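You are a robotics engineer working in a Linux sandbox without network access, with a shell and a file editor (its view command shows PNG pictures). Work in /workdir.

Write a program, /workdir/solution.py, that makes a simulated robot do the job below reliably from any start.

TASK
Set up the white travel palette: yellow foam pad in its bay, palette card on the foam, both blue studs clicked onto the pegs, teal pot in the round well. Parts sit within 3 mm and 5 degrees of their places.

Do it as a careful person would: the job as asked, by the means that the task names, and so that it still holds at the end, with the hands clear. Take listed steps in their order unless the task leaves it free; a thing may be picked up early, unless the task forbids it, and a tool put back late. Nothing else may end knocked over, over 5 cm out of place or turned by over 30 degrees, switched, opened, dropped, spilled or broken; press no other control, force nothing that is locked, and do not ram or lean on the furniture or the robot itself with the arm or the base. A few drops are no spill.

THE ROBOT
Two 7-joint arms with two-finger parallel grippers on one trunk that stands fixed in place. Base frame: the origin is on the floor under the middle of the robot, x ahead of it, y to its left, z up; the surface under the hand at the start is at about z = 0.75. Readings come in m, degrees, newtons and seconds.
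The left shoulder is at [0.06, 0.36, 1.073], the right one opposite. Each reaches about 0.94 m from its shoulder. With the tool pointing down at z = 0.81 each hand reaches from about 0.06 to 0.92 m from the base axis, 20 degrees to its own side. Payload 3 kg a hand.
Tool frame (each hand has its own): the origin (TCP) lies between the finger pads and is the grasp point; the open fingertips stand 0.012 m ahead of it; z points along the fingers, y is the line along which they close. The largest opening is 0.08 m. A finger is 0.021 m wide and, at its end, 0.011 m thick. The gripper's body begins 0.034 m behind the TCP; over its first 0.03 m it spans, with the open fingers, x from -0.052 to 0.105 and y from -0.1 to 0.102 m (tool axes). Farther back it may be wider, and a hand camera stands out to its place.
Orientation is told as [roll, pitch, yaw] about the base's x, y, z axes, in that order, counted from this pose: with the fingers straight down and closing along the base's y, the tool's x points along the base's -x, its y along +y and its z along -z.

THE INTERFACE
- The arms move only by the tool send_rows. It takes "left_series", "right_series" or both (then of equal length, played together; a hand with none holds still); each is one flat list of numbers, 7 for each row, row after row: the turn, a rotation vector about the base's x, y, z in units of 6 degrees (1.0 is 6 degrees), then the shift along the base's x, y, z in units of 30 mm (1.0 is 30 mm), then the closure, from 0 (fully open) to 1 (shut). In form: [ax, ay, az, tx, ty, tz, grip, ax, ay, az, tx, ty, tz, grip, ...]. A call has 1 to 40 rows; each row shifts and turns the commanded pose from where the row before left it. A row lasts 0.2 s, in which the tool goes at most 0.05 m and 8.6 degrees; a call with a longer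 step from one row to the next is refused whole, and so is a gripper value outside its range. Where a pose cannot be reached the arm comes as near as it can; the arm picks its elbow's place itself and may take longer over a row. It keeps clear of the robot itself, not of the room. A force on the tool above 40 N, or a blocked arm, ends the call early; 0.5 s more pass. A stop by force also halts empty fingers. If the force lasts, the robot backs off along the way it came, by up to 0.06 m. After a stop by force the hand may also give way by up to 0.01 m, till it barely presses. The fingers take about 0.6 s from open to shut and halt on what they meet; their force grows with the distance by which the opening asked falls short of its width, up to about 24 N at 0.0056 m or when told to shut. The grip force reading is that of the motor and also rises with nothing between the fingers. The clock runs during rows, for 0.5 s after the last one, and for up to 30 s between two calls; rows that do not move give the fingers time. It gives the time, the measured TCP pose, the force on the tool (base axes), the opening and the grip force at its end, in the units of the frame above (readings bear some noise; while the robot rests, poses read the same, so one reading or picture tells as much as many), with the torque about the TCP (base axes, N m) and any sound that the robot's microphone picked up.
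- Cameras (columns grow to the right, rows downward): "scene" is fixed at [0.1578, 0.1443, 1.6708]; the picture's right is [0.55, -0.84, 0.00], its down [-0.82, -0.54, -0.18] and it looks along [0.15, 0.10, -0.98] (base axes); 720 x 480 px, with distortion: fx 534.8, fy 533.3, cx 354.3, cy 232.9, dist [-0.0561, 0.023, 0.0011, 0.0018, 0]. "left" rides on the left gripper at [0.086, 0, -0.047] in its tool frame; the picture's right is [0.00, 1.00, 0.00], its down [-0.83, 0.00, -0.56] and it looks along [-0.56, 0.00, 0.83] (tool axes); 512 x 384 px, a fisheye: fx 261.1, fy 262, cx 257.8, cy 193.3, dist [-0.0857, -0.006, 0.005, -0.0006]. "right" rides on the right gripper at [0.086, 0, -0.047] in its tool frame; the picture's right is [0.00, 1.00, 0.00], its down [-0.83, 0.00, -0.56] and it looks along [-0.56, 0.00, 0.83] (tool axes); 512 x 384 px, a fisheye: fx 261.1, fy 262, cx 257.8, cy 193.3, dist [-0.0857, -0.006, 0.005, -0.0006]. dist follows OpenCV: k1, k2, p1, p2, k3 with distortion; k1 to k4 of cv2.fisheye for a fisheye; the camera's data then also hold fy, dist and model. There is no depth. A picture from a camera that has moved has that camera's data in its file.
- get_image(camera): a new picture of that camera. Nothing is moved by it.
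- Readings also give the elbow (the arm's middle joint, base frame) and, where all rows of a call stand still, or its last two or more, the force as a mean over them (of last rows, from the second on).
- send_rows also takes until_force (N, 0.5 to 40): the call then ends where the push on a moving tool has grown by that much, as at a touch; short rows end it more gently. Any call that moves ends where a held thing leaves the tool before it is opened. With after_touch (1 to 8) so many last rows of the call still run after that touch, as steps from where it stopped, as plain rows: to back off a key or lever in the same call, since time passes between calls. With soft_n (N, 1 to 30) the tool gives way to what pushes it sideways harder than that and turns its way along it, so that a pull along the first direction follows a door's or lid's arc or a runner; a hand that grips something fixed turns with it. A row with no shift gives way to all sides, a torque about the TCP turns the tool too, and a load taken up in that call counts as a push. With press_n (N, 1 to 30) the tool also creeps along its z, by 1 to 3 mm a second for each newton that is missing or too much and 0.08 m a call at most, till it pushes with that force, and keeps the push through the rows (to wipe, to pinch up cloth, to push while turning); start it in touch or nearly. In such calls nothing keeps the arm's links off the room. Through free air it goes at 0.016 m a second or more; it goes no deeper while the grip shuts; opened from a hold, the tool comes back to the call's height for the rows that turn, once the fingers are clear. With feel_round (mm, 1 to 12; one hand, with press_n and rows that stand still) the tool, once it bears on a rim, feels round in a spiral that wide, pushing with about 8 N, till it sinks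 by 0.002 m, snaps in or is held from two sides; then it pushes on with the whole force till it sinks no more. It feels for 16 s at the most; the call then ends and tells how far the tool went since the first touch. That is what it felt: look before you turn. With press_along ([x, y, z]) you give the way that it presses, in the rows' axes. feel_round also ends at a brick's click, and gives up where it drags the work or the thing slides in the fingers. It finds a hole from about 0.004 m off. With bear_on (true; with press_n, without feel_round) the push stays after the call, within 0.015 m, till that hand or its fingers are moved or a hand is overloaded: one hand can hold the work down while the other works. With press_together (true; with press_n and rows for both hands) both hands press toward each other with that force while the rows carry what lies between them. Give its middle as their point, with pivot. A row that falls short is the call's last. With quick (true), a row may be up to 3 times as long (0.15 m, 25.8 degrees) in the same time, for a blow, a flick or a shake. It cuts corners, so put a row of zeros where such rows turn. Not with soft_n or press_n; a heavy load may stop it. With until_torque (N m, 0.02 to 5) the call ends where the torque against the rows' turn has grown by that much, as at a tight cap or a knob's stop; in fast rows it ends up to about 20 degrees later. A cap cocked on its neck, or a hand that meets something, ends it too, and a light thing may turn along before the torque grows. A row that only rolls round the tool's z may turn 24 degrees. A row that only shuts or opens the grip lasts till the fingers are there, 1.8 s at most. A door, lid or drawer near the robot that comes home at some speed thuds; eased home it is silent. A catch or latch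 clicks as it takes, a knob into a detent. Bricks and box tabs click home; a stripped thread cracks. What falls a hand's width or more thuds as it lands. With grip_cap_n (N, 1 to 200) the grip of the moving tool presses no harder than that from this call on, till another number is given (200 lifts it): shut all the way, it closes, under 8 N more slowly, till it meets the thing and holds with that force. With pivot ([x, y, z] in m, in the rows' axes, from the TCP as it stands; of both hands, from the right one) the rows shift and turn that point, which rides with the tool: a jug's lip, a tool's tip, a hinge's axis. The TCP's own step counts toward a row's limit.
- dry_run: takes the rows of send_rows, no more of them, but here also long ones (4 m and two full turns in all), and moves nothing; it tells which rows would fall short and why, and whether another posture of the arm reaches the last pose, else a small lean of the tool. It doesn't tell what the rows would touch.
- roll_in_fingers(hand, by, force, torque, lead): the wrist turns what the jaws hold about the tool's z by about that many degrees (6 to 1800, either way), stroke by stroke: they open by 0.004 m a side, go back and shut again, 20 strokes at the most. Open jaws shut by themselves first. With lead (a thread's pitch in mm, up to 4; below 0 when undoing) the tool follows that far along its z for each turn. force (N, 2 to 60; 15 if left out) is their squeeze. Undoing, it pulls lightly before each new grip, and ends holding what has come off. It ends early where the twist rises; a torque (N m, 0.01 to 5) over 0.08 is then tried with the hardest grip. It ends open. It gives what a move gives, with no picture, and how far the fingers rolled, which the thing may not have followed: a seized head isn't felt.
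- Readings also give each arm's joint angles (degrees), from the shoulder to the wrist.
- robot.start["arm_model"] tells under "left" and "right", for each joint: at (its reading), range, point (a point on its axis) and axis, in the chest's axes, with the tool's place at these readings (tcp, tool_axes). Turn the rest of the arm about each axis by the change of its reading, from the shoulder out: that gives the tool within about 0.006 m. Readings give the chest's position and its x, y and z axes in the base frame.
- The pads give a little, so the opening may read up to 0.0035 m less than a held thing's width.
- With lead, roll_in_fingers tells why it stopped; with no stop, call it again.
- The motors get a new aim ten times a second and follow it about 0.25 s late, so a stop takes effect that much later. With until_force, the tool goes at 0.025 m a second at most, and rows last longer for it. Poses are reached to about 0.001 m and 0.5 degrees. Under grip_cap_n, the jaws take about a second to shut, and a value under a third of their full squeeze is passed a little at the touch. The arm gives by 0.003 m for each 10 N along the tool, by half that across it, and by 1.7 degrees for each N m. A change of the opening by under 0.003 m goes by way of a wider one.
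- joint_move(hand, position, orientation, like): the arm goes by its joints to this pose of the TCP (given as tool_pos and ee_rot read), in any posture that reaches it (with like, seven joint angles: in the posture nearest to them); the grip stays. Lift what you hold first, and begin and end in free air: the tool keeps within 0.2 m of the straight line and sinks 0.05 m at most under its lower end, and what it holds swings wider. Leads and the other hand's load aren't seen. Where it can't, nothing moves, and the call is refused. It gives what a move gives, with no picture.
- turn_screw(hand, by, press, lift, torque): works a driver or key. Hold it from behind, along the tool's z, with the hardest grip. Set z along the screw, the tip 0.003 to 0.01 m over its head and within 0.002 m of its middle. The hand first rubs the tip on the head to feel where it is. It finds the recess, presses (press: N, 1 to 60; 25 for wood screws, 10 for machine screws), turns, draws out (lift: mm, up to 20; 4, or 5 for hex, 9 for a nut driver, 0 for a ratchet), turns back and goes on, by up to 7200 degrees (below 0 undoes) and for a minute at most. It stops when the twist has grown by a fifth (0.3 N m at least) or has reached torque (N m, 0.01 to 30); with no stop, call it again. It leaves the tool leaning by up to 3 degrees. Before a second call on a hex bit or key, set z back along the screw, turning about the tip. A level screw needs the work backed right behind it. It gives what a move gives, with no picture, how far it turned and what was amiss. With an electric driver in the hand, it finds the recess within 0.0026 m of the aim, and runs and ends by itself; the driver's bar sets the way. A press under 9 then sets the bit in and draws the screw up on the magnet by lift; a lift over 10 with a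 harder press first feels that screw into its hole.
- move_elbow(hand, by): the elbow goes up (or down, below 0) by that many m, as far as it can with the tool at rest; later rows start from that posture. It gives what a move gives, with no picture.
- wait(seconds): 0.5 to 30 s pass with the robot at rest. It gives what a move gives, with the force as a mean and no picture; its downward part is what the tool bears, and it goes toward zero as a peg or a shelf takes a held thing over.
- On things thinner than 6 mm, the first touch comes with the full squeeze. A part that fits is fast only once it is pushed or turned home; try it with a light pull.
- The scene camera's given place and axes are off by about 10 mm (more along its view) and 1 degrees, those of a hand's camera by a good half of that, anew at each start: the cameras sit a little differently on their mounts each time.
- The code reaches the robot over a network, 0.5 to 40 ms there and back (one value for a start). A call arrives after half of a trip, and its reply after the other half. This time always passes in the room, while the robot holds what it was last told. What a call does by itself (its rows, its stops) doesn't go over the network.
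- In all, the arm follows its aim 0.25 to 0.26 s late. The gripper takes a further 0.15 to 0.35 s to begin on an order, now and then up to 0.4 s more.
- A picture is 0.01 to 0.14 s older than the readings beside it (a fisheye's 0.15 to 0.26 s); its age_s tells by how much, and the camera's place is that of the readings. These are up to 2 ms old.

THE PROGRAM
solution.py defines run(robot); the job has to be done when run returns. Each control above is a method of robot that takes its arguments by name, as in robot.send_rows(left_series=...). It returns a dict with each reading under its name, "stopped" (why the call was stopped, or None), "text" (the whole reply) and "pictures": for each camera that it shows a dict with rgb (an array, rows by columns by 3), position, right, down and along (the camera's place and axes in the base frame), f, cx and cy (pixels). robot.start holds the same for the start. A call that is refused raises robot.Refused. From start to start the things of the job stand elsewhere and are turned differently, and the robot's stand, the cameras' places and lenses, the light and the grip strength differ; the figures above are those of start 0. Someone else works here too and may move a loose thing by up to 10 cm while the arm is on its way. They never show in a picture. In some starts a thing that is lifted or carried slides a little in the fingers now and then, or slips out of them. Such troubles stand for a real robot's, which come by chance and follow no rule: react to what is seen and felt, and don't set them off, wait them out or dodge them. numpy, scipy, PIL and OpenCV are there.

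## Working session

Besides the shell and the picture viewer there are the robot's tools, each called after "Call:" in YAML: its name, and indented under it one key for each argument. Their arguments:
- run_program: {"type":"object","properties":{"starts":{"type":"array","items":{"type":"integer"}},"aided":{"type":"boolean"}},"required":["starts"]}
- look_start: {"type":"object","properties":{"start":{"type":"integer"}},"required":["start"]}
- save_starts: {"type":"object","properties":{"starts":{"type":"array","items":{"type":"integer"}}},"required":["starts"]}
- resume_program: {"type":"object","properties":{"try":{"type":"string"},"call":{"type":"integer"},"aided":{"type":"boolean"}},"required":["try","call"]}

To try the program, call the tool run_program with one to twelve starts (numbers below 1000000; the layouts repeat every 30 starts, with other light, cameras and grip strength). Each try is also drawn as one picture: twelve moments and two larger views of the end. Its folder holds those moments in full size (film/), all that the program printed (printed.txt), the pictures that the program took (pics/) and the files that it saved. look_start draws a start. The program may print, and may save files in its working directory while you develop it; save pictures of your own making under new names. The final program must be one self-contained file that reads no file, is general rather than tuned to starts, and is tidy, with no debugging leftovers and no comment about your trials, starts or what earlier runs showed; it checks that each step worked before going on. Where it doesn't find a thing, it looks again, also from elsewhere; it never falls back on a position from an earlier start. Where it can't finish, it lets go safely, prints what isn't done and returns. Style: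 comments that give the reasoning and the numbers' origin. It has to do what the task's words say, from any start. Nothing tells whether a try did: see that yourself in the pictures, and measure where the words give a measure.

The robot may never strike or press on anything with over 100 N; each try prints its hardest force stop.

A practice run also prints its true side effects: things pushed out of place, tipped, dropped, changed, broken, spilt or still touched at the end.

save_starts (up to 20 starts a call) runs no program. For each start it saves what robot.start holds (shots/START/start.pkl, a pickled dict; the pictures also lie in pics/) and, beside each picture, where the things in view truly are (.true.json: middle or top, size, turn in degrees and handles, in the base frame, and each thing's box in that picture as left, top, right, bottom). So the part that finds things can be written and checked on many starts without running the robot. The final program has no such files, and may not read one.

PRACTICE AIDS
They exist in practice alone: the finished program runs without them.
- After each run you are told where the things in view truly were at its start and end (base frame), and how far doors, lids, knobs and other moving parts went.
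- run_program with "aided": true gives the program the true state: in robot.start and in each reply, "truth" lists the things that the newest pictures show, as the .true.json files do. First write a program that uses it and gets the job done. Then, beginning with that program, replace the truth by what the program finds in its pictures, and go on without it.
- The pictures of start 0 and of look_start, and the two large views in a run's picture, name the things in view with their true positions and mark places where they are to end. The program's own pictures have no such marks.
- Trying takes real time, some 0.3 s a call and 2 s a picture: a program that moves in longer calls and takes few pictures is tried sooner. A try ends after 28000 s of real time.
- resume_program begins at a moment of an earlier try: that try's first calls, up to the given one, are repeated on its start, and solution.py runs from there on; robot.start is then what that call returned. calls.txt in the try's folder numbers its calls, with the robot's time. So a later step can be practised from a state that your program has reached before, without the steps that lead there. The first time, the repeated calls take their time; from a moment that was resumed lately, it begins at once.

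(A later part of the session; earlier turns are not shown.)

```bash
cd /workdir && cat src/30_bench.py
```

```text
# ---------------------------------------------------------------- the bench

class Stuck(Exception):
    """The job cannot go on."""


class Lost(Exception):
    """A thing is not where it was thought to be, on the bench or in the fingers."""


LYING = (15, 15, 10, 15, 12, 15)        # a sheet may lean on anything
STANDING = (8, 8, 6, 12, 12, 0)
ON_BENCH = (15, 15, 0, 0, 0, 10)
FREEDOM = {FOAM: LYING, CARD: LYING, STUD: STANDING, POT: STANDING, REST: ON_BENCH, LID: ON_BENCH}
HALF_TURN = np.array([0, 0, 0, 0, 0, np.pi])
MOUNT = (8, 8, 12, 1, 1, 1)             # how far the camera may sit from its given place
# True things match 0.8 to 1 (pot and rest, with their fine edges, 0.55 up); clutter under 0.6 (0.25).
LEAST_MATCH = {PALETTE: 0.7, FOAM: 0.65, CARD: 0.7, STUD: 0.6, POT: 0.42, REST: 0.4, LID: 0.35}


def sure(thing):
    """A tumbled pot shows mostly its wall, whose reflections break up the outline."""
    return thing.match >= (0.3 if thing.kind is POT and thing.tilt > 25 else LEAST_MATCH[thing.kind])


class Bench:
    """Finds the things on the bench, and keeps what is known of them."""

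    def __init__(self, arm, eye):
        self.arm, self.eye = arm, eye
        self.level = BENCH
        self.palette = None
        self.things = []                # all but the palette and what is seated in it
        self.seated = {}                # seat name: the part, in the palette's frame
        self.bare = self.hull = None    # masks of the grid: the bare bench, and all of its top
        self.relief = 0 * GRID[..., 2]  # heights of the models on the cutting mat

    def views(self, wishes, slant=23.0):
        """A picture for each (target, yaw counted from the arm's bearing, distance)."""
        views = []
        for target, yaw, distance in wishes:
            pose = viewpoint(target, bearing(target - SHOULDER) + yaw, distance, slant)
            if pose:
                self.arm.travel(*pose)
                views.append(self.eye.look())
        if not views:
            raise Lost("no view is in reach")
        return views

    def in_turn(self, wishes):
        """Begin at the end that needs less turning of the wrist."""
        twist = yaw_and_lean(self.arm.p, self.arm.R)[0] - bearing(self.arm.p - SHOULDER)
        return wishes if abs(wishes[0][1] - twist) < abs(wishes[-1][1] - twist) else wishes[::-1]

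    def find_palette(self):
        """Look over the bench from one place after another till the palette's outline shows.
        If it shows nowhere in full, a sheet may lie across it, and the best likeness has to do."""
        best = Thing(PALETTE, UP, match=0.5)
        for yaw, (x, y) in product((0, -170), ((0.55, 0.2), (0.4, 0.2), (0.7, 0.1), (0.55, 0.5), (0.5, -0.1))):
            views = self.views([(np.array([x, y, self.level]), yaw, 0.33)])
            shares = np.fmax(*(plan(views, colour, self.level + PALETTE.height) for colour in ("white", "yellow")))
            for guess in candidates(PALETTE, shares, self.level):
                # Its height is left free, as the camera's mount may not be known yet.
                found = fit(guess, views, (15, 15, 15, 0, 0, 8))
                if found.match > best.match and abs(found.p[2] - self.level) < 0.04:
                    best = Thing(PALETTE, found.p * FLAT + self.level * UP, found.R, found.match)
            if sure(best):
                break
        if best.match == 0.5:
            raise Stuck("the palette is not to be seen")
        return best

    def calibrate(self):
        """Fit the palette and the camera's mount together, then feel for the bench's height.

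        The views differ in yaw, aim and distance; without that, errors of the mount would
        pass for a shifted or turned palette."""
        for _ in range(3):
            given = self.eye.mount
            guess = self.find_palette()
            close = self.views([(guess.at([u, 0, 0.01]), yaw, distance) for u, yaw, distance in
                                ((0.03, 70, 0.15), (-0.04, 0, 0.13), (0, -80, 0.19), (0.04, -170, 0.13))])
            self.palette = fit(guess, close, ON_BENCH, (24, 24, 12, 6, 3), mount_freedom=MOUNT)
            wide = self.overview(0.1)
            self.palette = fit(self.palette, close + wide, ON_BENCH, (6, 3, 3), mount_freedom=MOUNT)
            if self.palette.match > 0.85:
                break
            self.eye.mount = given      # it was moved between the views, or it is not the palette
        else:
            raise Stuck("the camera cannot be calibrated on the palette")
        self.eye.balance(close + wide, self.palette.at(oblong(0.26, 0.13, 40)[0]))
        self.orient_palette(close)
        self.survey(wide, close)

        spot = next(self.free_spots(STUD), None)
        if spot is None:
            raise Stuck("there is no bare place to feel the bench")
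        change = self.feel(spot.p, self.easiest(spot))
        self.level += change
        for thing in self.things + [self.palette]:
            thing.p[2] += change
        self.palette = fit(self.palette, close + wide, ON_BENCH, (12, 6, 3, 3), mount_freedom=MOUNT)

    def orient_palette(self, views):
        """Its outline is the same either way round; the well's edge tells the ends apart."""
        def well_match(palette):
            well = Thing(WELL, palette.at([WELL_X, 0, PALETTE.height]))
            return fit(well, views, (0.5, 0.5, 0, 0, 0, 0), (3,)).match

        self.palette = max(self.palette, self.palette.moved(HALF_TURN), key=well_match)

    def overview(self, ahead):
        """Three places along the bench, each seen from both sides, since the lamp's glare
        blinds one of the two."""
        targets = [self.palette.p + [ahead, y, 0] for y in (-0.18, 0.05, 0.28)]
        wishes = [(t, -170, 0.32) for t in targets] + [(t + [0.04, 0, 0], 0, 0.32) for t in targets[::-1]]
        return self.views(self.in_turn(wishes), slant=20)

    def survey(self, wide, close):
        """Find all the things anew: in the overview, or else in the close views of the palette."""
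        self.bare = plan(wide, "bare", self.level + 0.01) > 0.4
        # The bench top is the hull of its largest bare patch; the floor is wood like the rest.
        patches = cv2.findContours(np.uint8(grown(self.bare, -5 * MM)), cv2.RETR_EXTERNAL, cv2.CHAIN_APPROX_SIMPLE)[0]
        hull = cv2.convexHull(max(patches, key=cv2.contourArea))
        self.hull = cv2.fillConvexPoly(np.zeros(self.bare.shape, np.uint8), hull, 1) > 0
        lids = [t for t in self.things if t.kind is LID]
        self.things = []
        for kind, count in ((FOAM, 1), (CARD, 1), (STUD, 2), (POT, 1)):
            self.find(kind, count, wide, 0.0, grown(self.hull, 0.05) & (radius(GRID) < 0.92))
            self.find(kind, count, close, 7 * MM, self.palette.top(GRID, 0.06) > 0)
        self.find(REST, 1, wide, 0.0, grown(self.hull, 5 * MM))
        lids += candidates(LID, self.shares(LID, wide, 0.0), self.level)
        lids = [fit(guess, wide, ON_BENCH, (16, 12, 8, 5), self.things) for guess in lids]
        self.things += sorted(filter(sure, lids), key=lambda t: t.match)[-1:]
        self.map_mat(wide)

    def shares(self, kind, views, base):
        """The plan of a kind's colour, for one that lies about `base` above the bench."""
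        height = self.level + base + (POT.height if kind is POT else 0.01)
        shares = plan(views, kind.colour, height)
        if kind is CARD:
            # White tells nothing on the palette, except where it hides the foam in the bay.
            shares[self.palette.top(GRID, 4 * MM) > 0] = np.nan
            for foam in self.parts(FOAM, seated=True):
                bay = foam.top(GRID, -2 * MM) > 0
                shares[bay] = 1 - plan(views, FOAM.colour, foam.middle[2])[bay]
        if kind in (CARD, REST, LID):
            for sheet in self.parts(FOAM) + self.parts(CARD):
                shares[sheet.top(GRID, 3 * MM) > 0] = np.nan
        return shares

    def find(self, kind, count, views, base, region):
        """Add the best things of the kind that the views show in the region, till all are known."""
        def known():
            return self.parts(kind) + self.parts(kind, seated=True)

        if len(known()) >= count:
            return
        found = []
        for guess in candidates(kind, np.where(region, self.shares(kind, views, base), 0), self.level):
            if kind is not REST:
                guess = self.rested(guess, [self.palette] + self.seated_parts())
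            if kind in (FOAM, CARD):
                guess.p[2] = max(guess.p[2], self.level + 5 * MM)
            reaches = (20, 12, 6, 3, 3) if kind in (FOAM, CARD) or base else (8, 5, 3)
            found.append(fit(guess, views, FREEDOM[kind], reaches, self.screens(guess)))
        if kind.is_round and sum(map(sure, found)) + len(known()) < count:
            found = [t if sure(t) else fit_tumbled(t, views, self.screens(t)) for t in found]
        for thing in sorted(filter(sure, found), key=lambda t: -t.match):
            # Under glare the foam looks like the card, so nothing may be found twice.
            twice = any(np.linalg.norm(t.at(UP * t.kind.height) - thing.at(UP * kind.height)) < (0.02 if t.kind is kind else 0.003)
                        for t in known() + self.parts(FOAM))
            if not twice and len(known()) < count and -5 * MM < thing.middle[2] - self.level < 0.05:
                self.things.append(thing)

    def map_mat(self, views):
        """Whatever else is not green on the cutting mat is a model. Those on its front half
        are up to 37 mm tall, those behind up to 72 mm."""
        green = plan(views, MAT.colour, self.level + 0.01)
        for mat in candidates(MAT, green, self.level)[:1]:
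            models = (mat.top(GRID, -12 * MM) > 0) & ~(green > 0.3)
            for thing in self.things + [self.palette]:
                models &= thing.top(GRID, 8 * MM) < 0
            models = grown(grown(models, -5 * MM), 15 * MM)
            self.relief = models * np.where(GRID[..., 0] > mat.p[0], 75 * MM, 40 * MM)
            self.things.append(mat)

    def parts(self, kind, seated=False):
        return [t for t in (self.seated_parts() if seated else self.things) if t.kind is kind]

    def screens(self, thing):
        """What may hide the thing's edges."""
        kinds = (FOAM, CARD, STUD, POT, REST, PALETTE) if thing.kind.is_round else (FOAM, CARD)
        things = [t for t in self.things + [self.palette] + self.parts(STUD, seated=True) if t.kind in kinds and t is not thing]
        return things + [Thing(BACKDROP, self.palette.p, self.palette.R)] * (thing.kind is CARD)

    def seated_parts(self):
        return [part.carried_by(self.palette) for part in self.seated.values()]

    def palette_stays(self, view):
        """Whether a view from close by still shows white within the palette's outline and darker
        bench outside it. That tells a shove of 1 cm, but it is no measurement."""
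        points, normals = PALETTE.outline
        far = np.sum((self.palette.local(view.place) - points) * normals, axis=1) < 0
        inner = self.palette.at(points - 4 * MM * normals + UP * PALETTE.height)
        outer = self.palette.at(points + 7 * MM * normals + np.outer(far, UP * PALETTE.height))
        seen = True
        for ring in (inner, outer):
            seen &= view.shows(ring, view.project(ring))
            for stud in self.parts(STUD, seated=True):
                seen &= ~stud.hides(view.place, ring)
        step = sample(view.layer("white"), view.project(inner)) - sample(view.layer("white"), view.project(outer))
        sides = [seen & (normals @ along(yaw) > 0.5) for yaw in (0, 90, 180, 270)]
        return not any(np.sum(side & (step < 0.15)) > max(np.sum(side) / 3, 2) for side in sides)

    def follow_palette(self):
        """Measure anew where the palette is; gives the views. Shoved along its length, it still
        matches 0.62 at the old place, so less than 0.75 counts only after a search."""
        for least in (0.75, 0.55, 0.55):
            views = self.views(self.in_turn([(self.palette.at([u, 0, 0.01]), yaw, 0.16)
                                             for u, yaw in ((0.02, 50), (-0.02, -50), (0, -170))]))
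            found = fit(self.palette, views, ON_BENCH, (12, 6, 3, 3), self.things + self.seated_parts())
            if found.match > least:
                self.palette = found
                return views
            old, self.palette = self.palette, self.find_palette()
            if old.R[:, 0] @ self.palette.R[:, 0] < 0:      # a shove does not turn it half round
                self.palette = self.palette.moved(HALF_TURN)
        raise Stuck("the palette cannot be made out")

    def inspect(self):
        """Look where the palette is now and which parts are seated in it; gives the views."""
        views = self.follow_palette()
        # The card hides the foam; 4 mm off its place, it would bare the edge of this lattice.
        bay = self.palette.at(lattice(0.106, 0.046, 5 * MM) + SEATS["card on the foam"][1])
        yellow = np.mean(np.max([sample(view.layer("yellow"), view.project(bay)) for view in views], axis=0) > 0.9)
        before, self.seated = self.seated, {}
        for name, (kind, place) in reversed(SEATS.items()):
            possible = {FOAM: yellow > 0.5, CARD: "foam pad in its bay" in before and yellow < 0.03}.get(kind, True)
            if name in before and (kind is FOAM or (kind is CARD and yellow < 0.3)):
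                self.seated[name] = before[name]            # sunk in the bay, a sheet stays as it is
            elif possible:
                part = self.seated_part(Thing(kind, place).carried_by(self.palette), views)
                if part:
                    self.seated[name] = part.inside(self.palette)
                    self.things = [t for t in self.things if t.kind is not kind or np.linalg.norm(t.p - part.p) > 0.015]
        return views

    def seated_part(self, seat, views):
        """The part, if it sits in that seat."""
        kind = seat.kind
        above = [t for t in self.seated_parts() if t.p[2] > seat.p[2] and not kind.is_round]
        freedom = {FOAM: (3, 3, 2, 2, 2, 3), CARD: (2, 2, 0, 0, 0, 2)}.get(kind, (2, 2, 2, 0, 0, 0))
        part = fit(seat, views, freedom, (6, 3, 3), above)
        error = part.inside(seat)
        # The lamp burns out half of the thin gap round the seated card.
        if part.match < {CARD: 0.25, FOAM: 0.5}.get(kind, LEAST_MATCH[kind]):
            return None
        # The task allows 3 mm and 5 degrees; the pictures are good to 0.5 mm and 1 degree.
        if np.linalg.norm(error.p * FLAT) > 2.5 * MM or abs(bearing(error.R[:, 0])) > 4 or error.p[2] > 4 * MM:
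            return None
        # Heights show poorly. With an edge on the rim, the foam's middle stands 3.2 mm too high.
        if kind is FOAM and self.feel(seat.at(UP * kind.height), self.easiest(seat)) > 1.5 * MM:
            return None
        return Thing(kind, seat.at(error.p * FLAT), seat.R @ turn(UP, bearing(error.R[:, 0])), part.match)

    def feel(self, point, R):
        """Touch down with the fingertips at the point; how far above it they met something."""
        arm = self.arm
        arm.jaws(STUD.width)
        arm.travel(point + (TIP + 0.02) * UP, R)
        if not arm.touch(-0.04 * UP):
            raise Stuck("a surface is not felt where it is seen")
        height = arm.p[2] - TIP - point[2]
        arm.move(arm.aim_p + 0.04 * UP)
        arm.jaws(OPEN)
        return height

    def close_up(self, thing):
        """The thing as three close views show it now."""
        self.things.remove(thing)
        views = self.views(self.in_turn([(thing.middle, yaw, 0.15) for yaw in (50, -70, -180)]))
        screens, supports = self.screens(thing), self.everything()
        found = fit(thing, views, FREEDOM[thing.kind], others=screens)
        if thing.kind is STUD or (thing.kind is POT and (found.match < 0.6 or found.tilt > 25)):
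            found = fit_tumbled(found if sure(found) else thing, views, screens)
        if found.tilt < 40:
            # What it rests on gives its height and slope better than the pictures do, if they agree.
            resting = self.rested(found, supports)
            check = fit(resting, views, (3, 3, 2, 0, 0, 0 if thing.kind.is_round else 2), (6, 3, 3), screens)
            if check.match > found.match - 0.08 and abs(check.inside(resting).p[2]) < 2.2 * MM:
                found = self.rested(check, supports)
        if not sure(found):
            raise Lost
        self.things.append(found)
        return found

    def rested(self, thing, supports):
        """The thing at the same place, lying on the supports: on that face of their convex
        hull which is under its middle."""
        kind = thing.kind
        points = lattice(kind.length, kind.width, 1.5 * MM)
        points = points[kind.covers(points[:, 0], points[:, 1], 0.01 * MM)] @ thing.R.T
        points[:, 2] = self.top(thing.p + points, supports)
        faces = ConvexHull(np.vstack([points, -UP])).equations
        *normal, offset = min(faces[faces[:, 2] > 0.2], key=lambda face: -face[3] / face[2])
        tip = Rot.align_vectors([normal], [thing.R[:, 2]])[0].as_matrix()
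        return Thing(kind, thing.p * FLAT - offset / normal[2] * UP, tip @ thing.R, thing.match)

    def everything(self, but=None):
        return [t for t in self.things + [self.palette] + self.seated_parts() if t is not but]

    def top(self, points, things, margin=0.0):
        """The height of the bench, or of the things on it, at the points."""
        return np.maximum(np.max([t.top(points, margin) for t in things], axis=0), self.level)

    def clearance(self, points, but=None, margin=1.5 * MM):
        """How far the lowest of the points (last axis but one) is above all that is known."""
        top = np.maximum(self.top(points, self.everything(but), margin), self.level + self.relief[cell_of(points)])
        return np.min(points[..., 2] - top, axis=-1)

    def amid(self, points):
        """Whether the points lie within the span of the things, and so cannot be off the bench's edge."""
        span = np.vstack([t.at(t.kind.outline[0]) for t in self.everything()])[:, :2]
        return np.all((points[..., :2] > span.min(axis=0)) & (points[..., :2] < span.max(axis=0)))

    def easiest(self, spot):
        """Upright tool axes that close across the spot, the way round that suits the wrist."""
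        middle = bearing(spot.p - SHOULDER) - 45
        return upright(middle + wrap(bearing(spot.R[:, 0]) - middle, 180))

    def free_spots(self, kind):
        """Bare places in easy reach with room for such a part and the fingers beside it,
        the nearest to the palette first."""
        part = lattice(kind.length + 0.03, kind.width + 0.03, 4 * MM)
        hand = hand_points(kind.width + 0.024, kind.width)
        cells = GRID[::6, ::6][self.bare[::6, ::6]] + self.level * UP
        cells = cells[(radius(cells) > 0.34) & (radius(cells) < 0.765)]
        for cell in sorted(cells, key=lambda c: np.linalg.norm(c - self.palette.p)):
            for yaw in (90, 0, 60, 120, 30, 150):
                spot = Thing(kind, cell, turn(UP, yaw))
                room = np.vstack([spot.at(part), Thing(None, cell + TIP * UP, self.easiest(spot)).at(hand)])
                floor = room[room[:, 2] < self.level + MM]
                if np.mean(self.bare[cell_of(floor)]) > 0.97 and self.amid(floor) and self.clearance(room, margin=4 * MM) > -0.1 * MM:
                    yield spot
                    break
```

```bash
cd /workdir && cat src/40_grip.py src/50_job.py
```

```text
# ---------------------------------------------------------------- choosing a grip

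def body_points():
    """The gripper's body in the tool frame: its face, the wall behind, the box on that wall,
    and the camera's lowest edges. They lie close enough for a peg not to slip between them."""
    wall, box = turn([0, 1, 0], 90), lattice(0.024, 0.04, 8 * MM)
    camera = [(x * MM, y * MM, z * MM) for x, z in ((80, -58), (99, -46), (118, -70)) for y in range(-20, 21, 8)]
    return np.vstack([lattice(0.06, 0.204, 8.5 * MM) - 0.034 * UP, lattice(0.016, 0.204, 8.5 * MM) @ wall - [0.03, 0, 0.05],
                      box - [0.04, 0, 0.04], box @ wall - [0.052, 0, 0.052], camera])


BODY = body_points()


def hand_points(opening, width):
    """The gripper's underside in the tool frame, with the fingers anywhere between the two gaps."""
    across = np.linspace(-FINGER / 2, FINGER / 2, 5)
    profile = [(y, TIP) for y in np.linspace(width / 2 + 1.5 * MM, opening / 2 + 11 * MM, 6)]
    profile += [(opening / 2 + y * MM, z * MM) for y, z in ((15, 2), (20, -8), (26, -20))]
    return np.vstack([[(x, side * y, z) for x in across for side in (-1, 1) for y, z in profile], BODY])


# The bite is how far the fingertips reach below a part's top: (wanted, least) in mm. The foam
# and the stud stand out past the tips, to enter the bay and to go home on the peg first; the
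# pot is held above the 8.5 mm that sink into the well.
BITE = {FOAM: (4.5, 2.5), CARD: (2.0, 0.45), STUD: (11.5, 6), POT: (16, 9)}
PAD = 17.5 * MM                         # the pads' length
# With the tips on the bench, the hand can pitch this far before its camera or its back touches.
PITCH = (-28, 44)


def pitch_of(up):
    """The hand's pitch, camera upward, at which this direction of the tool frame is vertical."""
    return np.degrees(np.arctan2(up[0], -up[2]))


def sheet_grips(thing):
    """Ways to pinch a sheet across its width: cost, TCP, tool axes, the direction in which the
    grip can be made shallower, its bite, and the most bite at which both edges are on the pads."""
    kind = thing.kind
    for frame in (thing.R, thing.R @ turn(UP, 180)):
        level_roll = -np.degrees(np.arctan2(frame[2, 1], frame[2, 2]))
        level_pitch = np.degrees(np.arcsin(frame[2, 0]))
        for roll, pitch in product({level_roll, *range(-15, 16, 3)}, {level_pitch, *range(-35, 36, 5)}):
            rolled = frame @ turn([1, 0, 0], roll)
            R = rolled @ turn([0, 1, 0], pitch) @ DOWN
            spread = kind.width * abs(np.sin(np.radians(roll)))     # between the two edges, along the pads
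            corner = FINGER / 2 * abs(np.sin(np.radians(pitch)))
            bite = BITE[kind][0] * MM
            p = thing.at(UP * kind.height) - rolled[:, 2] * (spread / 2 + bite - TIP * np.cos(np.radians(pitch)))
            most = PAD + corner - spread + (0.5 if kind is FOAM else -1.5) * MM
            for s in np.arange(-44, 45, 4) * MM if slope(R[:, 2]) < 37 else ():
                yield abs(s) / 0.03 + abs(roll) / 5 + abs(pitch) / 8, p + s * frame[:, 0], R, rolled[:, 2], bite + corner, most


def cup_grips(thing):
    """The same for a round part, pinched across its axis. One that has tumbled is best taken
    with the hand pitched toward its axis, so that pitching back stands it up."""
    kind, axis = thing.kind, thing.R[:, 2]
    level = unit(np.cross(UP + [1e-6, 0, 0], axis))
    bite = BITE[kind][0] * MM
    # A part on its side touches the pads only along its middle, so the tips go deeper.
    beyond = bite - kind.height / 2 + 7 * MM * np.hypot(*axis[:2])
    for closing in (turn(axis, yaw) @ level for yaw in np.arange(0, 360, 7.5)):
        up = unit(UP - closing * closing[2])
        for pitch in range(PITCH[0], PITCH[1] + 1, 4) if abs(closing[2]) < 0.2 else ():
            R = turn(closing, pitch) @ np.c_[np.cross(up, closing), closing, -up]
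            aslant = pitch_of(axis @ R)
            cost = abs(aslant) / 8 + abs(aslant - np.clip(aslant, *PITCH)) / 4 + abs(closing[2]) * 5
            for s in (0, -3 * MM, 3 * MM, -5 * MM, 5 * MM):
                yield cost + abs(s) / 0.004, thing.middle + R @ [s, 0, beyond - TIP], R, up, bite, bite + MM


def choose_grip(bench, thing, failed):
    """The best way to pinch the thing: (tool pose, opening), or None.

    Square grips at the middle come first. Where the fingers have no room for that or the arm
    no reach, the grip may move along the part, pitch about the closing line, or roll. Last
    come grips with too little bite: they miss a sheet half sunk in the bay, but push it in."""
    kind = thing.kind
    best, best_cost = None, np.inf
    for base, p, R, up, bite, most in sorted(cup_grips(thing) if kind.is_round else sheet_grips(thing), key=lambda g: g[0]):
        if base >= best_cost:
            break
        for gap in (6 * MM, 3 * MM) if reachable(p, R) and reachable(p - 0.025 * R[:, 2], R, near=0.2) else ():
            opening = kind.width + 2 * gap
            hand = p + hand_points(opening, kind.width * (1 if kind.is_round else abs(R[:, 1] @ thing.R[:, 1]))) @ R.T
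            way_in = np.vstack([hand - back * R[:, 2] for back in (0, 0.006, 0.014, 0.025)])
            lift = max(-bench.clearance(way_in, but=thing), 0) / up[2]
            tool = Thing(None, p + lift * up, R)
            cost = (base + 3 * lift / bite + 8 * (bite - lift < BITE[kind][1] * MM) + 0.5 * (gap < 4 * MM)
                    + slope(R[:, 2]) / 40 + awkwardness(tool))
            cost += sum(3 * ramp(np.linalg.norm(tool.p - f.p) / 0.012 + np.linalg.norm(R - f.R) / 0.3, 1.5, 0) for f in failed)
            if cost < best_cost and (3 if kind.is_round else -1.2) * MM < bite - lift < most:
                best, best_cost = (tool, opening), cost
    return best


def awkwardness(tool):
    """A cost for poses near the ends of the elbow's and the last joint's ranges."""
    twist = yaw_and_lean(tool.p, tool.R)[0] - bearing(tool.p - SHOULDER)
    reach = stretch(tool.p, tool.R)
    return abs(twist + 45) / 400 + ramp(reach, 0.69, 0.706) + ramp(reach, 0.24, 0.215)


# ---------------------------------------------------------------- the job

SQUEEZE = {FOAM: 12, CARD: 10, STUD: 200, POT: 18}      # N; the stud must stand the push onto its peg
# How far a part may have slid or turned in the fingers, as a freedom for the fit.
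IN_HAND = {FOAM: (8, 1, 3, 4, 6, 1), CARD: (8, 1, 3, 4, 6, 1), STUD: (3, 0.3, 3, 0, 3, 0), POT: (3, 0.3, 3, 0, 3, 0)}
# How far the fingertips may reach below a part's underside (mm) when it is seated. They stay on
# the rim: a sheet falls the rest of the way, and lands true only from close above.
OVERHANG = {FOAM: 3, CARD: 3, STUD: -0.5, POT: -10}


class Job:
    def __init__(self, robot):
        self.arm = Arm(robot)
        self.eye = Eye(robot, self.arm)
        self.bench = Bench(self.arm, self.eye)
        self.failed = []                # tool poses of grips that came to nothing
        self.doubted = np.zeros(3)      # where the palette was when it last seemed to have moved

    @property
    def tool(self):
        return Thing(None, self.arm.p, self.arm.R)

    def missing(self):
        return [name for name in SEATS if name not in self.bench.seated]

    def loose_parts(self):
        """Those known that would do for the next step, the nearest first."""
        return sorted(self.bench.parts(SEATS[self.missing()[0]][0]), key=lambda t: radius(t.p))

    def work(self):
        """Always do the first step that the palette shows to be open, so whatever goes wrong
        on the way is met by looking again."""
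        self.bench.calibrate()
        for _ in range(30):
            if not self.missing():
                return
            try:
                self.advance(self.missing()[0])
            except Lost:
                self.let_go()
                self.search()
        raise Stuck("too many tries")

    def search(self):
        """Look at everything anew; while the next part does not show, also from other places."""
        for ahead in (0.1, 0.2, 0.0):
            close = self.bench.inspect()
            self.bench.survey(self.bench.overview(ahead), close)
            if not self.missing() or self.loose_parts():
                return
        raise Stuck("the next part is not to be found")

    def advance(self, name):
        """Pick up the part for that seat and put it there, or down again for a better grip."""
        if not self.loose_parts():
            raise Lost
        thing = self.bench.close_up(self.loose_parts()[0])
        grip = choose_grip(self.bench, thing, self.failed)
        if grip is None:
            raise Stuck(f"there is no way to grip the {thing.kind.name}")
        self.pick(thing, *grip)
        if not self.ready_to_seat() or (thing.kind.is_round and thing.tilt > 12):
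            self.set_down()
        elif self.seat(name):
            self.bench.inspect()
        else:
            self.set_down()
            raise Lost

    def pick(self, thing, grip, opening):
        """Pinch the thing and lift it."""
        arm, kind = self.arm, thing.kind
        tried = any(np.linalg.norm(f.p - grip.p) < 0.02 for f in self.failed)
        self.failed.append(grip)
        arm.jaws(opening)
        # Close to the shoulder the high way falls short, though the place itself is in reach.
        above = grip.at(-0.025 * UP), grip.R
        if not (arm.travel(*above) or arm.move(*above, until_force=4)):
            raise Lost
        # It may have been moved while the arm was on its way. This one picture can err, so it
        # does not speak twice against the same place.
        again = fit(thing, [self.eye.look()], (4, 4, 0, 0, 0, 0 if kind.is_round else 3), (10, 6, 3, 3), self.bench.screens(thing))
        plain = thing.tilt < 25 and (kind is not CARD or self.bench.palette.top(thing.p) < 0)
        if plain and not tried and (again.match < 0.4 or np.linalg.norm(again.p - thing.p) > 4 * MM):
            raise Lost
        self.reach_down(thing, grip, opening)
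        for _ in range(3):
            # A tip that catches on the bench may trip the force stop, which halts the fingers.
            arm.jaws(0, grip_cap_n=SQUEEZE[kind])
            if not arm.stopped:
                break
        arm.held = thing.inside(self.tool)
        middle = arm.held.middle * [1, 0, 1]                # the fingers centre it
        if kind.is_round:                                   # and square it
            arm.held.R = turn([0, -1, 0], pitch_of(arm.held.R[:, 2])) @ DOWN
        arm.held.p += middle - arm.held.middle
        self.bench.things.remove(thing)
        self.check_hold()
        arm.move(arm.aim_p + 0.018 * UP, step=0.008)
        self.measure(self.look(), IN_HAND[kind])
        self.failed.pop()

    def reach_down(self, thing, grip, opening):
        """Bring the open fingers down beside the thing, by touch, in case they land on something."""
        arm, kind = self.arm, thing.kind
        near = grip.at(-(BITE[kind][0] + 2.5) * MM * UP)
        if arm.touch(near - arm.p) or not arm.settle(near, grip.R, 0.8 * MM):
            raise Lost
        # The card is 0.6 mm thin; where it lies on something, the tips have to rest on that too.
        if kind is CARD and self.bench.clearance(grip.at(hand_points(opening, kind.width)), but=thing) < 0.5 * MM:
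            arm.touch(grip.at(2.5 * MM * UP) - arm.p, step=1.5 * MM)
        elif not arm.touch(grip.p - arm.p):
            arm.settle(grip.p, grip.R, 0.7 * MM)
        if grip.local(arm.p)[2] < -2.5 * MM:
            raise Lost

    def check_hold(self):
        """The opening reads up to 3.5 mm under a held thing's width, less still if it is held aslant."""
        width = self.arm.held.kind.width * abs(self.arm.held.R[1, 1])
        if not width - 5 * MM < self.arm.width < self.arm.held.kind.width + 3 * MM:
            raise Lost

    def look(self):
        self.check_hold()
        return self.eye.look()

    def measure(self, view, freedom):
        """See how the part sits in the fingers. Where it was gripped is known better than one
        picture tells (0.5 mm and 2 degrees for a sheet, twice that for a small part), so only
        a clear change counts."""
        part, view.load = view.load, None
        found = fit(part, [view], freedom)
        if found.match > (0.15 if part.kind is CARD else 0.5):
            pinch = part.local(view.tool.p) * [1, 0, 0] + UP * part.kind.height / 2
            shift = part.local(found.at(pinch)) - pinch
            twist = Rot.from_matrix(part.R.T @ found.R).as_rotvec()
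            doubt = 2 if part.kind.is_round else 1
            shift *= abs(shift) > doubt * np.array([0.9, 0.9, 1.2]) * MM
            R = part.R @ Rot.from_rotvec(twist * (abs(twist) > doubt * np.radians(2.5))).as_matrix()
            part = Thing(part.kind, part.at(pinch + shift) - R @ pinch, R)
        self.arm.held, view.load = part.inside(view.tool), part

    def tool_for(self, goal):
        """The tool pose that puts the held part at the goal, but with the closing line level,
        so that neither finger touches down early, and pitched no more than the hand can."""
        held = self.arm.held
        pitch = np.clip(pitch_of(held.R[:, 2]), *PITCH)
        R = upright(bearing((goal.R @ held.R.T)[:, 1]) - 90) @ turn([0, 1, 0], pitch)
        return Thing(None, goal.middle - R @ held.middle, R)

    def underside(self):
        """Points on the held part and under the hand, in the tool frame."""
        kind = self.arm.held.kind
        face = np.vstack([lattice(kind.length, kind.width, 5 * MM), kind.outline[0]])
        face = face[kind.covers(face[:, 0], face[:, 1], MM)]
        return np.vstack([self.arm.held.at(np.vstack([face, face + UP * kind.height])), hand_points(kind.width, kind.width)])

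    def ready_to_seat(self):
        """Whether the part is held square enough, and close enough to the tips."""
        held = self.arm.held
        overhang = -held.local(hand_points(held.kind.width, held.kind.width))[:, 2].min()
        return overhang < OVERHANG[held.kind] * MM and abs(held.R[1, 2]) < np.sin(np.radians(4))

    def best_way(self, goal):
        """Of the turns that leave the goal the same, the one that suits the arm and has room;
        with its cost, which is over 5 if none does."""
        def cost(turned):
            tool = self.tool_for(turned)
            hand = tool.at(hand_points(goal.kind.width + 8 * MM, goal.kind.width))
            hand[:, 2] += max(self.bench.level - hand[:, 2].min(), 0)
            room = self.bench.clearance(hand) if goal.kind.is_round else 1
            swing = abs(yaw_and_lean(tool.p, tool.R)[0] - yaw_and_lean(self.arm.p, self.arm.R)[0])
            return 10 * (not reachable(tool.p, tool.R, 0.2)) + awkwardness(tool) + 6 * ramp(room, MM, -MM) + swing / 600

        ways = [Thing(goal.kind, goal.p, goal.R @ turn(UP, yaw)) for yaw in range(0, 360, 15 if goal.kind.is_round else 180)]
        return min(((way, cost(way)) for way in ways), key=lambda pair: pair[1])

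    def carry(self, tool):
        """Take the part over to above that tool pose: low, and round the things on the bench
        rather than over them, so that it comes to no harm if it slips out."""
        arm, bench, load = self.arm, self.bench, self.underside()

        def heights(via):
            """For each pose on the way, the lowest at which the TCP could pass there."""
            way = [(arm.p, arm.R)] + arm.route(via + [(tool.p, tool.R)], 0.015)
            return -bench.clearance(np.array([p * FLAT + load @ R.T for p, R in way]), margin=8 * MM)

        floor = bench.level - (load @ tool.R.T)[:, 2].min()
        direct = arm.path(tool.p, tool.R, 0.015)
        aside = unit(np.cross(UP, tool.p - arm.p))
        detours = [(p + shift * aside, R) for p, R in direct[2:-2:len(direct) // 4 + 1] for shift in np.arange(-0.12, 0.13, 0.04)]
        vias = [[]] + [[(p, R)] for p, R in detours if reachable(p, R, 0.24, 0.69) and bench.amid(p)]
        via = min(vias, key=lambda via: np.sum(1 + ((heights(via) - floor) / 0.01) ** 2))
        # The pot is the tallest loose thing, and someone may have put it in the way.
        least = floor + (STUD if arm.held.kind is POT else POT).height + 6 * MM
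        height = max(heights(via).max() + 9 * MM, least, tool.p[2] + 0.012)
        arm.travel(tool.p * FLAT + height * UP, tool.R, height, 0.03, via)
        self.check_hold()

    def set_down(self):
        """Lay the part on a bare place of the bench, or failing that, on what is under it.
        A round part that is put down aslant tips onto its nearest face."""
        arm, bench = self.arm, self.bench
        for spot, cost in map(self.best_way, bench.free_spots(arm.held.kind)):
            if cost < 5:
                self.carry(self.tool_for(spot))
                if self.lower() < 4 * MM:
                    break
                bench.bare &= spot.top(GRID, 0.02) < 0      # something has been put there
        else:
            self.lower()
        self.check_hold()
        bench.things.append(arm.held.carried_by(self.tool))
        self.let_go()

    def lower(self):
        """Lower the part till it touches; gives how far above the bench that was."""
        def gap():
            return self.tool.at(self.underside())[:, 2].min() - self.bench.level

        self.arm.touch(-(gap() + 4 * MM) * UP)
        return gap()

    def hover(self, seat):
        """Bring the held part over its seat and see whether it has slid; False if the palette
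        seems to have been moved. If it was doubted before at this very place, it has not."""
        kind, palette = seat.kind, self.bench.palette
        # The card stops short, so that its end shows against the foam rather than the white rim.
        self.carry(self.tool_for(seat).moved([-8 * MM * (kind is CARD), 0, 0, 0, 0, 0]))
        view = self.look()
        self.measure(view, (8, 0, 0, 0, 0, 0) if kind is CARD else IN_HAND[kind])
        if self.bench.palette_stays(view) or np.linalg.norm(palette.p - self.doubted) < 3 * MM:
            return True
        self.doubted = palette.p
        return False

    def seat(self, name):
        """Put the held part in its place in the palette and let go; False if it is still held."""
        kind, place = SEATS[name]
        seat, _ = self.best_way(Thing(kind, place).carried_by(self.bench.palette))
        if not self.hover(seat):
            return False
        # A stud finds its peg from about 1 mm off, and most doubt lies along the tool's x.
        for offset in ((0, 0), (1, 0), (-1, 0), (0, 1), (0, -1), (2, 0), (-2, 0)):
            tool = self.tool_for(seat)
            tool.p += 1.4 * MM * (tool.R[:, :2] @ offset) * FLAT
            if self.push_in(tool) if kind.is_round else self.lay_in(tool):
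                self.bench.things.append(self.arm.held.carried_by(self.tool))
                self.let_go()
                return True
            self.arm.move(self.arm.aim_p + 6 * MM * UP)
        return False

    def lay_in(self, tool):
        """The bay is only 2.4 mm wider than the foam, and the arm wanders by 1 mm on its way down,
        so the last correction comes at the very place of letting go."""
        tips = tool.at(hand_points(self.arm.held.kind.width, self.arm.held.kind.width))[:, 2].min()
        rim = self.bench.palette.at(UP * PALETTE.height)[2]
        goal = tool.p + max(rim + 1.2 * MM - tips, MM) * UP
        self.arm.touch(goal + 4 * MM * UP - self.arm.p)
        self.arm.settle(goal + 4 * MM * UP, tool.R, 0.8 * MM)
        self.arm.touch(goal - self.arm.p)
        self.arm.settle(goal, tool.R, 0.4 * MM)
        self.check_hold()
        return True

    def push_in(self, tool):
        """Line a round part up over its peg or well and lower it; True if it went home.
        One that stands on the peg's top or the well's rim is 8 mm too high."""
        arm, kind = self.arm, self.arm.held.kind
        above = tool.p + 10.5 * MM * UP
        arm.touch(above - arm.p)
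        arm.settle(above, tool.R, 0.4 * MM)
        self.check_hold()
        arm.sounds.clear()
        # The stud snaps home at 4 N and slides in the fingers at 21 N.
        for force in (3,) if kind is POT else (8, 15):
            arm.touch((tool.p[2] - 7 * MM - arm.p[2]) * UP, force, step=1.5 * MM)
            self.check_hold()
            if "snap" in " ".join(arm.sounds):
                return True
            if arm.p[2] > tool.p[2] + 4.5 * MM:
                return False
        return True

    def let_go(self):
        """Open a little, so as not to sweep anything aside, draw back, and open fully."""
        arm = self.arm
        if self.arm.held:
            arm.jaws(self.arm.held.kind.width + 8 * MM)
            self.arm.held = None
        arm.move(arm.aim_p - 0.03 * arm.aim_R[:, 2], step=0.012)
        arm.closure = 0.0
        arm.move(arm.aim_p * FLAT + max(arm.aim_p[2], CRUISE) * UP)


def run(robot):
    park_right_arm(robot)
    job = Job(robot)
    try:
        job.work()
    except (Stuck, Lost, robot.Refused) as trouble:
        if job.arm.held:
            job.lower()
        job.let_go()
        print(f"Not done: {', '.join(job.missing())} ({trouble}).")
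```

```bash
cd /workdir && cat dev/log.py dev/ev.sh dev/lg.sh dev/off.py dev/s1.py dev/ed.py dev/build.sh; ls runs dev
```

```text
# ======== dev logging ========
import pickle as _pk, time as _tm, traceback as _tb
np.set_printoptions(suppress=True,linewidth=200,precision=2)
_L=open('log.txt','w'); _S=dict(views=[],truth=[],t=0,depth=0,tag='')
def _log(*a): print(f"[{_S['t']:6.1f}]"+"  "*_S['depth'],*a,file=_L,flush=True)
_NM={'palette':'travel palette','foam pad':'yellow foam pad','card':'palette card','stud':'blue press stud','pot':'teal water pot','pad rest':'pad rest','lid':'palette lid','cutting mat':'work mat'}
def _d(t):
    if t is None or isinstance(t,(bool,np.bool_,str)): return str(t)
    if isinstance(t,(tuple,list)): return '('+', '.join(_d(a) for a in t)+')'
    if isinstance(t,Kind): return t.name
    if not isinstance(t,Thing):
        try: return str(np.round(t*1000,1)) if np.ndim(t)<2 else ''
        except Exception: return '?'
    if t.kind is None: return f"tool{(t.p*1000).round(1)} yaw {yaw_and_lean(t.p,t.R)[0]:.0f} lean {slope(t.R[:,2]):.1f} st {stretch(t.p,t.R):.3f}"
    s=f"{t.kind.name}{(t.p*1000).round(1)} y{bearing(t.R[:,0]):.1f} p{np.degrees(np.arcsin(t.R[2,0])):.1f} r{np.degrees(np.arcsin(t.R[2,1])):.1f}{' FLIPPED' if t.tilt>90 else ''} m{t.match:.2f}"
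    c=[a for a in _S['truth'] if a['name']==_NM.get(t.kind.name)]
    if c:
        a=min(c,key=lambda a:np.linalg.norm(t.middle-a['centre'])); s+=f" ERR{((t.middle-a['centre'])*1000).round(1)} {0 if t.kind.is_round else wrap(bearing(t.R[:,0])-a['yaw'],90):.1f}"
    return s
def _wrap(cls,name,after=None,quiet=False):
    f=getattr(cls,name) if cls else globals()[name]
    def g(*a,**k):
        if not quiet: _log(name,*[_d(x) for x in a if not isinstance(x,(Job,Bench,Arm,list,View))])
        _S['depth']+=1; old=_S['tag']; _S['tag']=name
        try: r=f(*a,**k)
        except Exception as e:
            if not hasattr(e,'told'): e.told=1; _log('!!',type(e).__name__,'in',name,e)
            raise
        finally: _S['depth']-=1; _S['tag']=old
        if after: after(r,*a)
        elif r is not None: _log(name,'->',_d(r))
        return r
    if cls: setattr(cls,name,g)
    else: globals()[name]=g
_read=Arm.read
def _rd(self,reply):
    _read(self,reply); _S['t']=reply.get('time_s',0)
    if reply['stopped'] or reply.get('heard'): _log('*',str(reply['stopped'])[:70],reply.get('heard',''),(self.p*1000).round(1),self.force,'w',round(self.width*1000,1))
Arm.read=_rd
def _look(self):
    r=self.robot.get_image(camera='left'); v=View(self,r['pictures']['left']['rgb']); _S['truth']=r.get('truth',[])
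    _S['views'].append(dict(tag=_S['tag'],pic=r['pictures']['left'],p=self.arm.p,R=self.arm.R,width=self.arm.width,held=self.arm.held and (self.arm.held.kind.name,self.arm.held.p,self.arm.held.R),truth=_S['truth'],mount=(self.mount.p,self.mount.R),cast=self.cast))
    if _S['tag']!='views': _log('picture',len(_S['views'])-1)
    return v
Eye.look=_look
_fit=fit
def fit(*a,**k):
    r=_fit(*a,**k)
    if _S['tag'] in ('inspect','pick','seat','measure','calibrate','orient_palette','drag') and (r.match>.15 or _S['tag']!='inspect'): _log('fit',_d(r))
    return r
_wrap(Bench,'views',lambda r,*a:_log('pictures',len(_S['views'])-len(r),'..',len(_S['views'])-1),True)
_wrap(Bench,'calibrate',lambda r,b:_log('level',round(b.level*1000,2),'mount',b.eye.mount.p*1000,'cast',b.eye.cast))
_wrap(Bench,'survey',lambda r,b,*a:[_log('  ',_d(t)) for t in b.things])
_wrap(Bench,'inspect',lambda r,b:_log('seated',{k[:14]:((v.p-SEATS[k][1])*1000).round(1).tolist() for k,v in b.seated.items()}))
for n in ('find_palette','close_up','orient_palette','feel','palette_stays'): _wrap(Bench,n)
_wrap(Job,'measure',lambda r,j,*a:_log('held',(j.arm.held.p*1000).round(1),np.degrees(np.arcsin(j.arm.held.R[:2,2])).round(1),'w',round(j.arm.width*1000,1)),True)
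_wrap(Arm,'settle',lambda r,a,p,R,*x:_log('settle',r,(a.p*1000).round(1),((a.p-p)*1000).round(1),Rot.from_matrix(a.R@R.T).as_rotvec(degrees=True)),True)
_wrap(Arm,'jaws',lambda r,a,w,*x:_log('jaws',round(w*1000,1),'->',round(a.width*1000,1),'at',(a.p*1000).round(1),a.force),True)
for n in [n for n in vars(Job) if not n.startswith('_') and n not in ('tool','missing','check_hold','look','measure','tool_for','underside','best_way','work','loose_parts')]: _wrap(Job,n)
_wrap(None,'choose_grip')
_trv=Arm.travel
def _travel(s,p,R,height=CRUISE,step=.045,via=()):
    if _S['tag']=='carry': _log('height',round(height*1000),'via',[(q[:2]*1000).round() for q,_ in via])
    return _trv(s,p,R,height,step,via)
Arm.travel=_travel
# checkpoints for resume_program
import os as _os, json as _js
_adv=Job.advance
def _enc(t): return None if t is None else (t.kind.name if t.kind else None,t.p,t.R,t.match)
_K={k.name:k for k in (PALETTE,FOAM,CARD,STUD,POT,REST,LID,MAT)}
def _dec(e): return None if e is None else Thing(_K.get(e[0]),e[1],e[2],e[3])
def _advance(self,name):
    b=self.bench; n=_S['calls']; _S.setdefault('names',[]).append(name)
    if _S['names'].count(name)>_S.get('most',6): raise Stuck('dev guard')
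    _log('=== checkpoint call',n)
    _pk.dump(dict(eye={k:v for k,v in vars(self.eye).items() if k in('focal','centre','lens','cast')},mount=_enc(self.eye.mount),level=b.level,palette=_enc(b.palette),things=[_enc(t) for t in b.things],seated={k:_enc(v) for k,v in b.seated.items()},bare=b.bare,relief=b.relief,aim=(self.arm.aim_p,self.arm.aim_R),calls=n,pics=_S['start_pics']),open(f'ck{n}.pkl','wb'))
    return _adv(self,name)
Job.advance=_advance
_S['calls']=0
class _Count:
    def __init__(s,r): s.__dict__['r']=r
    def __getattr__(s,k):
        v=getattr(s.r,k)
        if k in('start','Refused'): return v
        def f(*a,**kw):
            _S['calls']+=1; return v(*a,**kw)
        return f
def _resume(robot):
    c=_pk.load(open(open('/workdir/dev/resume.txt').read().strip(),'rb'))
    _S['calls']=c['calls']; _S['start_pics']=c['pics']
    robot.start['pictures']=c['pics']
    def cal(b):
        vars(b.eye).update(c['eye']); b.eye.mount=_dec(c['mount']); b.level=c['level']; b.palette=_dec(c['palette']); b.things=[_dec(t) for t in c['things']]
        b.seated={k:_dec(v) for k,v in c['seated'].items()}; b.bare=c['bare']; b.relief=c['relief']
        if np.linalg.norm(c['aim'][0]-b.arm.p)<.004: b.arm.aim_p,b.arm.aim_R=c['aim']
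    Bench.calibrate=cal; globals()['park_right_arm']=lambda r:None
_run=run
def run(robot):
    t0=_tm.time(); robot=_Count(robot)
    if robot.start['time_s']>1: _resume(robot)
    else: _S['start_pics']={'left':{k:v for k,v in robot.start['pictures']['left'].items() if k!='rgb'}}
    try: (globals().get('experiment') or _run)(robot)
    except BaseException:
        _tb.print_exc(file=_L); _L.flush(); print(_tb.format_exc()[-300:])
    finally:
        _pk.dump(dict(views=_S['views']),open('data.pkl','wb')); print('pictures',len(_S['views']),'robot s',_S['t'],'real s',round(_tm.time()-t0))
#!/bin/bash
# notable events only
for r in "$@"; do echo "== $r"; grep -E 'advance [a-z]|(hover|push_in|seat|palette_stays) -> False|!!|set_down$|LANDED|shove [a-z]|right_up [a-z]|passed its limit|thud|pop|find_palette$|blocked|Traceback|settle False|left the tool' /workdir/runs/$r/log.txt | sed -E 's/ +/ /g; s/\[ /[/g; s/advance (foam|card|pot).*/\1/; s/advance stud on the (.....).*/\1/; s/ -> False/-/; s/!! Lost in /!/; s/\* stopped.*left the tool.*/SLIP/; s/^\[([0-9]+)\.[0-9]\] (foam|card|pot|outer|inner)$/\1:\2/; s/^\[[0-9.]+\] //; s/LANDED [a-z ]*/@/; s/\. / /g; s/\.\]/]/; s/ \[0\.7[0-9]*, 0\.[0-9]*\]//' | cut -c1-60 | tr '\n' ' ' | sed -E 's/ +/ /g' | cut -c1-${W:-900}; echo; done
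#!/bin/bash
# dev/lg.sh RUN from_t to_t : compact log
awk -v a=${2:-0} -v b=${3:-99999} '{t=substr($0,2,6)+0; if (t>=a && t<=b) print}' /workdir/runs/$1/log.txt | grep -v -E 'ready_to_seat$|locate|^\S+ +\S* +choose_grip [a-z]|close_up [a-z]|pick -> True|let_go$|ready_to_seat -> True|  pick [a-z]|free_spot [a-z]|jaws (6|8|3|2|4)[0-9]\.|inspect$' | sed -E 's/stopped in row [0-9]+ \(left hand\): the force on the tool changed by as muc?h? */touch /; s/ +/ /g; s/\[ /[/g; s/ p-?0\.0 r-?0\.0//' | cut -c1-170
# offline harness
import sys,glob,pickle,types,time,numpy as np,cv2
np.set_printoptions(suppress=True,linewidth=200,precision=2)
for f in sorted(glob.glob('/workdir/src/*.py')): exec(compile(open(f).read(),f,'exec'))
FILES=sorted(glob.glob('/workdir/runs/01[01]_start*/data.pkl'))
def load(f):
    D=pickle.load(open(f,'rb')); v0=D['views'][0]
    arm=types.SimpleNamespace(p=v0['p'],R=v0['R'],width=.08,held=None)
    eye=Eye(types.SimpleNamespace(start={'pictures':{'left':v0['pic']}}),arm)
    V=[]
    for v in D['views']:
        arm.p,arm.R=v['p'],v['R']; w=View(eye,v['pic']['rgb']); w.tag=v['tag']; V.append(w)
    return eye,V,D['seen'],int(f.split('start')[1].split('/')[0])
def draw(view,things,box=None,zoom=1):
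    im=cv2.resize(view.rgb.astype(np.uint8),None,fx=zoom,fy=zoom,interpolation=cv2.INTER_CUBIC)
    for t in things:
        for _,pts,*_ in t.kind.edges(t.local(view.place)):
            for u in view.project(t.at(pts)): cv2.circle(im,tuple(int(round(a)) for a in (u+.5)*zoom-.5),1,(255,0,0),-1)
    if box is not None:
        c=((view.project(things[0].middle)+.5)*zoom).astype(int); im=cv2.getRectSubPix(im,(box,box) if np.isscalar(box) else box,tuple(map(float,c)))
    return im
def show(ims,cols,out='/workdir/dev/v.png'):
    ims=list(ims)
    while len(ims)%cols: ims.append(ims[0]*0)
    cv2.imwrite(out,np.vstack([np.hstack(ims[i:i+cols]) for i in range(0,len(ims),cols)])[...,::-1])
def calibrated(f):
    eye,V,seen,n=load(f); t=seen['travel palette']
    pal=Thing(PALETTE,[t['centre'][0]+.003,t['centre'][1]-.002,.75],turn(UP,t['yaw']+1))
    pal=fit(pal,V[2:6],(20,20,0,0,0,10),(24,24,12,6,3),mount_freedom=(8,8,8,1,1,1))
    pal=fit(pal,V[1:],(20,20,0,0,0,10),(6,3,3),mount_freedom=(8,8,8,1,1,1))
    eye.balance(V[2:6],pal.at(oblong(.26,.13,40)[0]))
    for v in V: v.layers={}
    return eye,V,seen,n,pal
def ortho(v,c,yaw,z,w,h,res):
    u,t=np.meshgrid(np.arange(-w/2,w/2,res),-np.arange(-h/2,h/2,res))
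    X=np.stack([u,t,0*u],-1)@turn(UP,yaw).T+[c[0],c[1],z]
    px=v.project(X).astype(np.float32)
    return cv2.remap(v.rgb,px[...,0],px[...,1],cv2.INTER_CUBIC).clip(0,255).astype(np.uint8)

NAMES={'palette':['travel palette'],'foam pad':['yellow foam pad'],'card':['palette card'],'stud':['stud0','stud1'],'pot':['teal water pot'],'pad rest':['pad rest'],'lid':['palette lid'],'cutting mat':['work mat']}
def err(t,seen):
    c=[seen[k] for k in NAMES[t.kind.name] if k in seen]
    if not c: return np.full(3,999.),0,0
    tr=min(c,key=lambda a:np.linalg.norm(np.array(a['centre'])-t.middle))
    return (t.middle-tr['centre'])*1000, 0 if t.kind.is_round else wrap(bearing(t.R[:,0])-tr['yaw']-(90 if t.kind is REST else 0),180), tr['tilt']

def loadrun(run):
    D=pickle.load(open(f'/workdir/runs/{run}/data.pkl','rb'))['views']; v0=D[0]
    arm=types.SimpleNamespace(p=v0['p'],R=v0['R'],width=.08,held=None)
    eye=Eye(types.SimpleNamespace(start={'pictures':{'left':v0['pic']}}),arm)
    eye.mount=Thing(None,*D[-1]['mount']); eye.cast=D[-1]['cast']; V=[]
    for v in D:
        h=v.get('held'); arm.held=h and Thing({k.name:k for k in (FOAM,CARD,STUD,POT)}[h[0]],h[1],h[2])
        arm.p,arm.R,arm.width=v['p'],v['R'],v['width']; w=View(eye,v['pic']['rgb']); w.tag=v['tag']; w.truth=v['truth']; V.append(w)
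    return V
TN={PALETTE:'travel palette',FOAM:'yellow foam pad',CARD:'palette card',STUD:'blue press stud',POT:'teal water pot',REST:'pad rest',LID:'palette lid'}
def true(view,kind,near=None):
    c=[a for a in view.truth if a['name']==TN[kind]]
    if not c: return None
    a=min(c,key=lambda a:np.linalg.norm(np.array(a['centre'])-(view.tool.p if near is None else near)))
    p=np.array(a['centre'])-UP*kind.height/2
    if kind is PALETTE: p[2]=.75
    return Thing(kind,p,turn(UP,a['yaw']))
exec(open('/workdir/dev/off.py').read())
import os
def mk(V,i,seated=()):
    arm=types.SimpleNamespace(); b=Bench(arm,V[0].eye); b.palette=true(V[i],PALETTE)
    for n in seated: b.seated[n]=Thing(*SEATS[n])
    return b
def rep(b,truth):
    o=[]
    for t in b.things:
        if t.kind is MAT: continue
        c=[a for v in truth for a in v.truth if a['name']==TN[t.kind]]
        a=min(c,key=lambda a:np.linalg.norm(t.middle-a['centre'])) if c else None
        e=(t.middle-a['centre'])*1000 if a else np.full(3,999.)
        o.append(f"{t.kind.name[:4]} m{t.match:.2f} e{np.linalg.norm(e):.1f}"+(f" t{slope(t.R[:,2]):.0f}/{a['tilt']}" if a and (slope(t.R[:,2])>5 or a['tilt']) else ''))
    return ' | '.join(o)
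if __name__=='__main__':
  for run in sys.argv[1:]:
    V=loadrun(run)
    tags=[v.tag for v in V]; n=tags.index('pick') if 'pick' in tags else len(V)
    b=mk(V,2); t0=time.time(); k=n-3-6 if len(sys.argv)>0 else 5
    b.survey(V[5:11],V[1:5]); print(run,round(time.time()-t0,1),rep(b,V[5:11]))
def sub(path,old,new):
    path='/workdir/'+path; s=open(path).read(); assert s.count(old)==1,(path,old[:60],s.count(old)); open(path,'w').write(s.replace(old,new))
def between(path,a,b,new):
    path='/workdir/'+path; s=open(path).read(); i=s.index(a); j=s.index(b,i) if b else len(s); open(path,'w').write(s[:i]+new+s[j:])
#!/bin/bash
cd /workdir; cat src/*.py "$@" > solution.py; python3 -m py_compile solution.py
dev:
across.py
build.sh
c1.py
cal4.npy
cardgrips.py
d1.py
drops.txt
e1.py
e2.py
e3.py
e4.py
e5.py
e6.py
e7.py
ed.py
ev.sh
geo0.py
inhand.pkl
lg.sh
lib0.py
lib1.py
log.py
m0.png
m1.png
m2.png
m3.png
m4.png
mont.py
off.py
p1.py
p2.py
p3.py
p4.py
p5.py
p6.py
p7.py
p8.py
p9.py
q1.py
q2.py
q3.py
r1.py
r2.py
r3.py
r4.py
r5.py
r6.py
r7.py
r8.py
s1.py
s2.py
s3.py
s4.py
s5.py
sheet.py
slides.py
src_016
src_019
survey.py
t1.py
t2.py
t3.py
t4.py
t5.py
t6.py
u1.py
u2.py
u3.py
u4.py
u5.py
v.png
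x1.py
x2.py

runs:
002_start1
004_start4
005_start4
006_start4
007_start20
008_start20
009_start18
010_start0
010_start1
010_start29
011_start32
011_start33
011_start36
011_start37
011_start39
011_start42
011_start43
011_start45
011_start52
011_start54
011_start56
011_start57
012_start20
012_start36
013_start20
013_start36
014_start20
015_start20
015_start36
015_start39
015_start44
016_start60
016_start61
016_start62
016_start63
016_start65
016_start68
017_start20
017_start39
017_start44
017_start68
018_start20
018_start39
018_start44
019_start103
019_start106
019_start115
019_start116
019_start119
019_start90
019_start91
019_start92
019_start93
019_start97
020_start90
021_start122
021_start127
021_start136
021_start138
```

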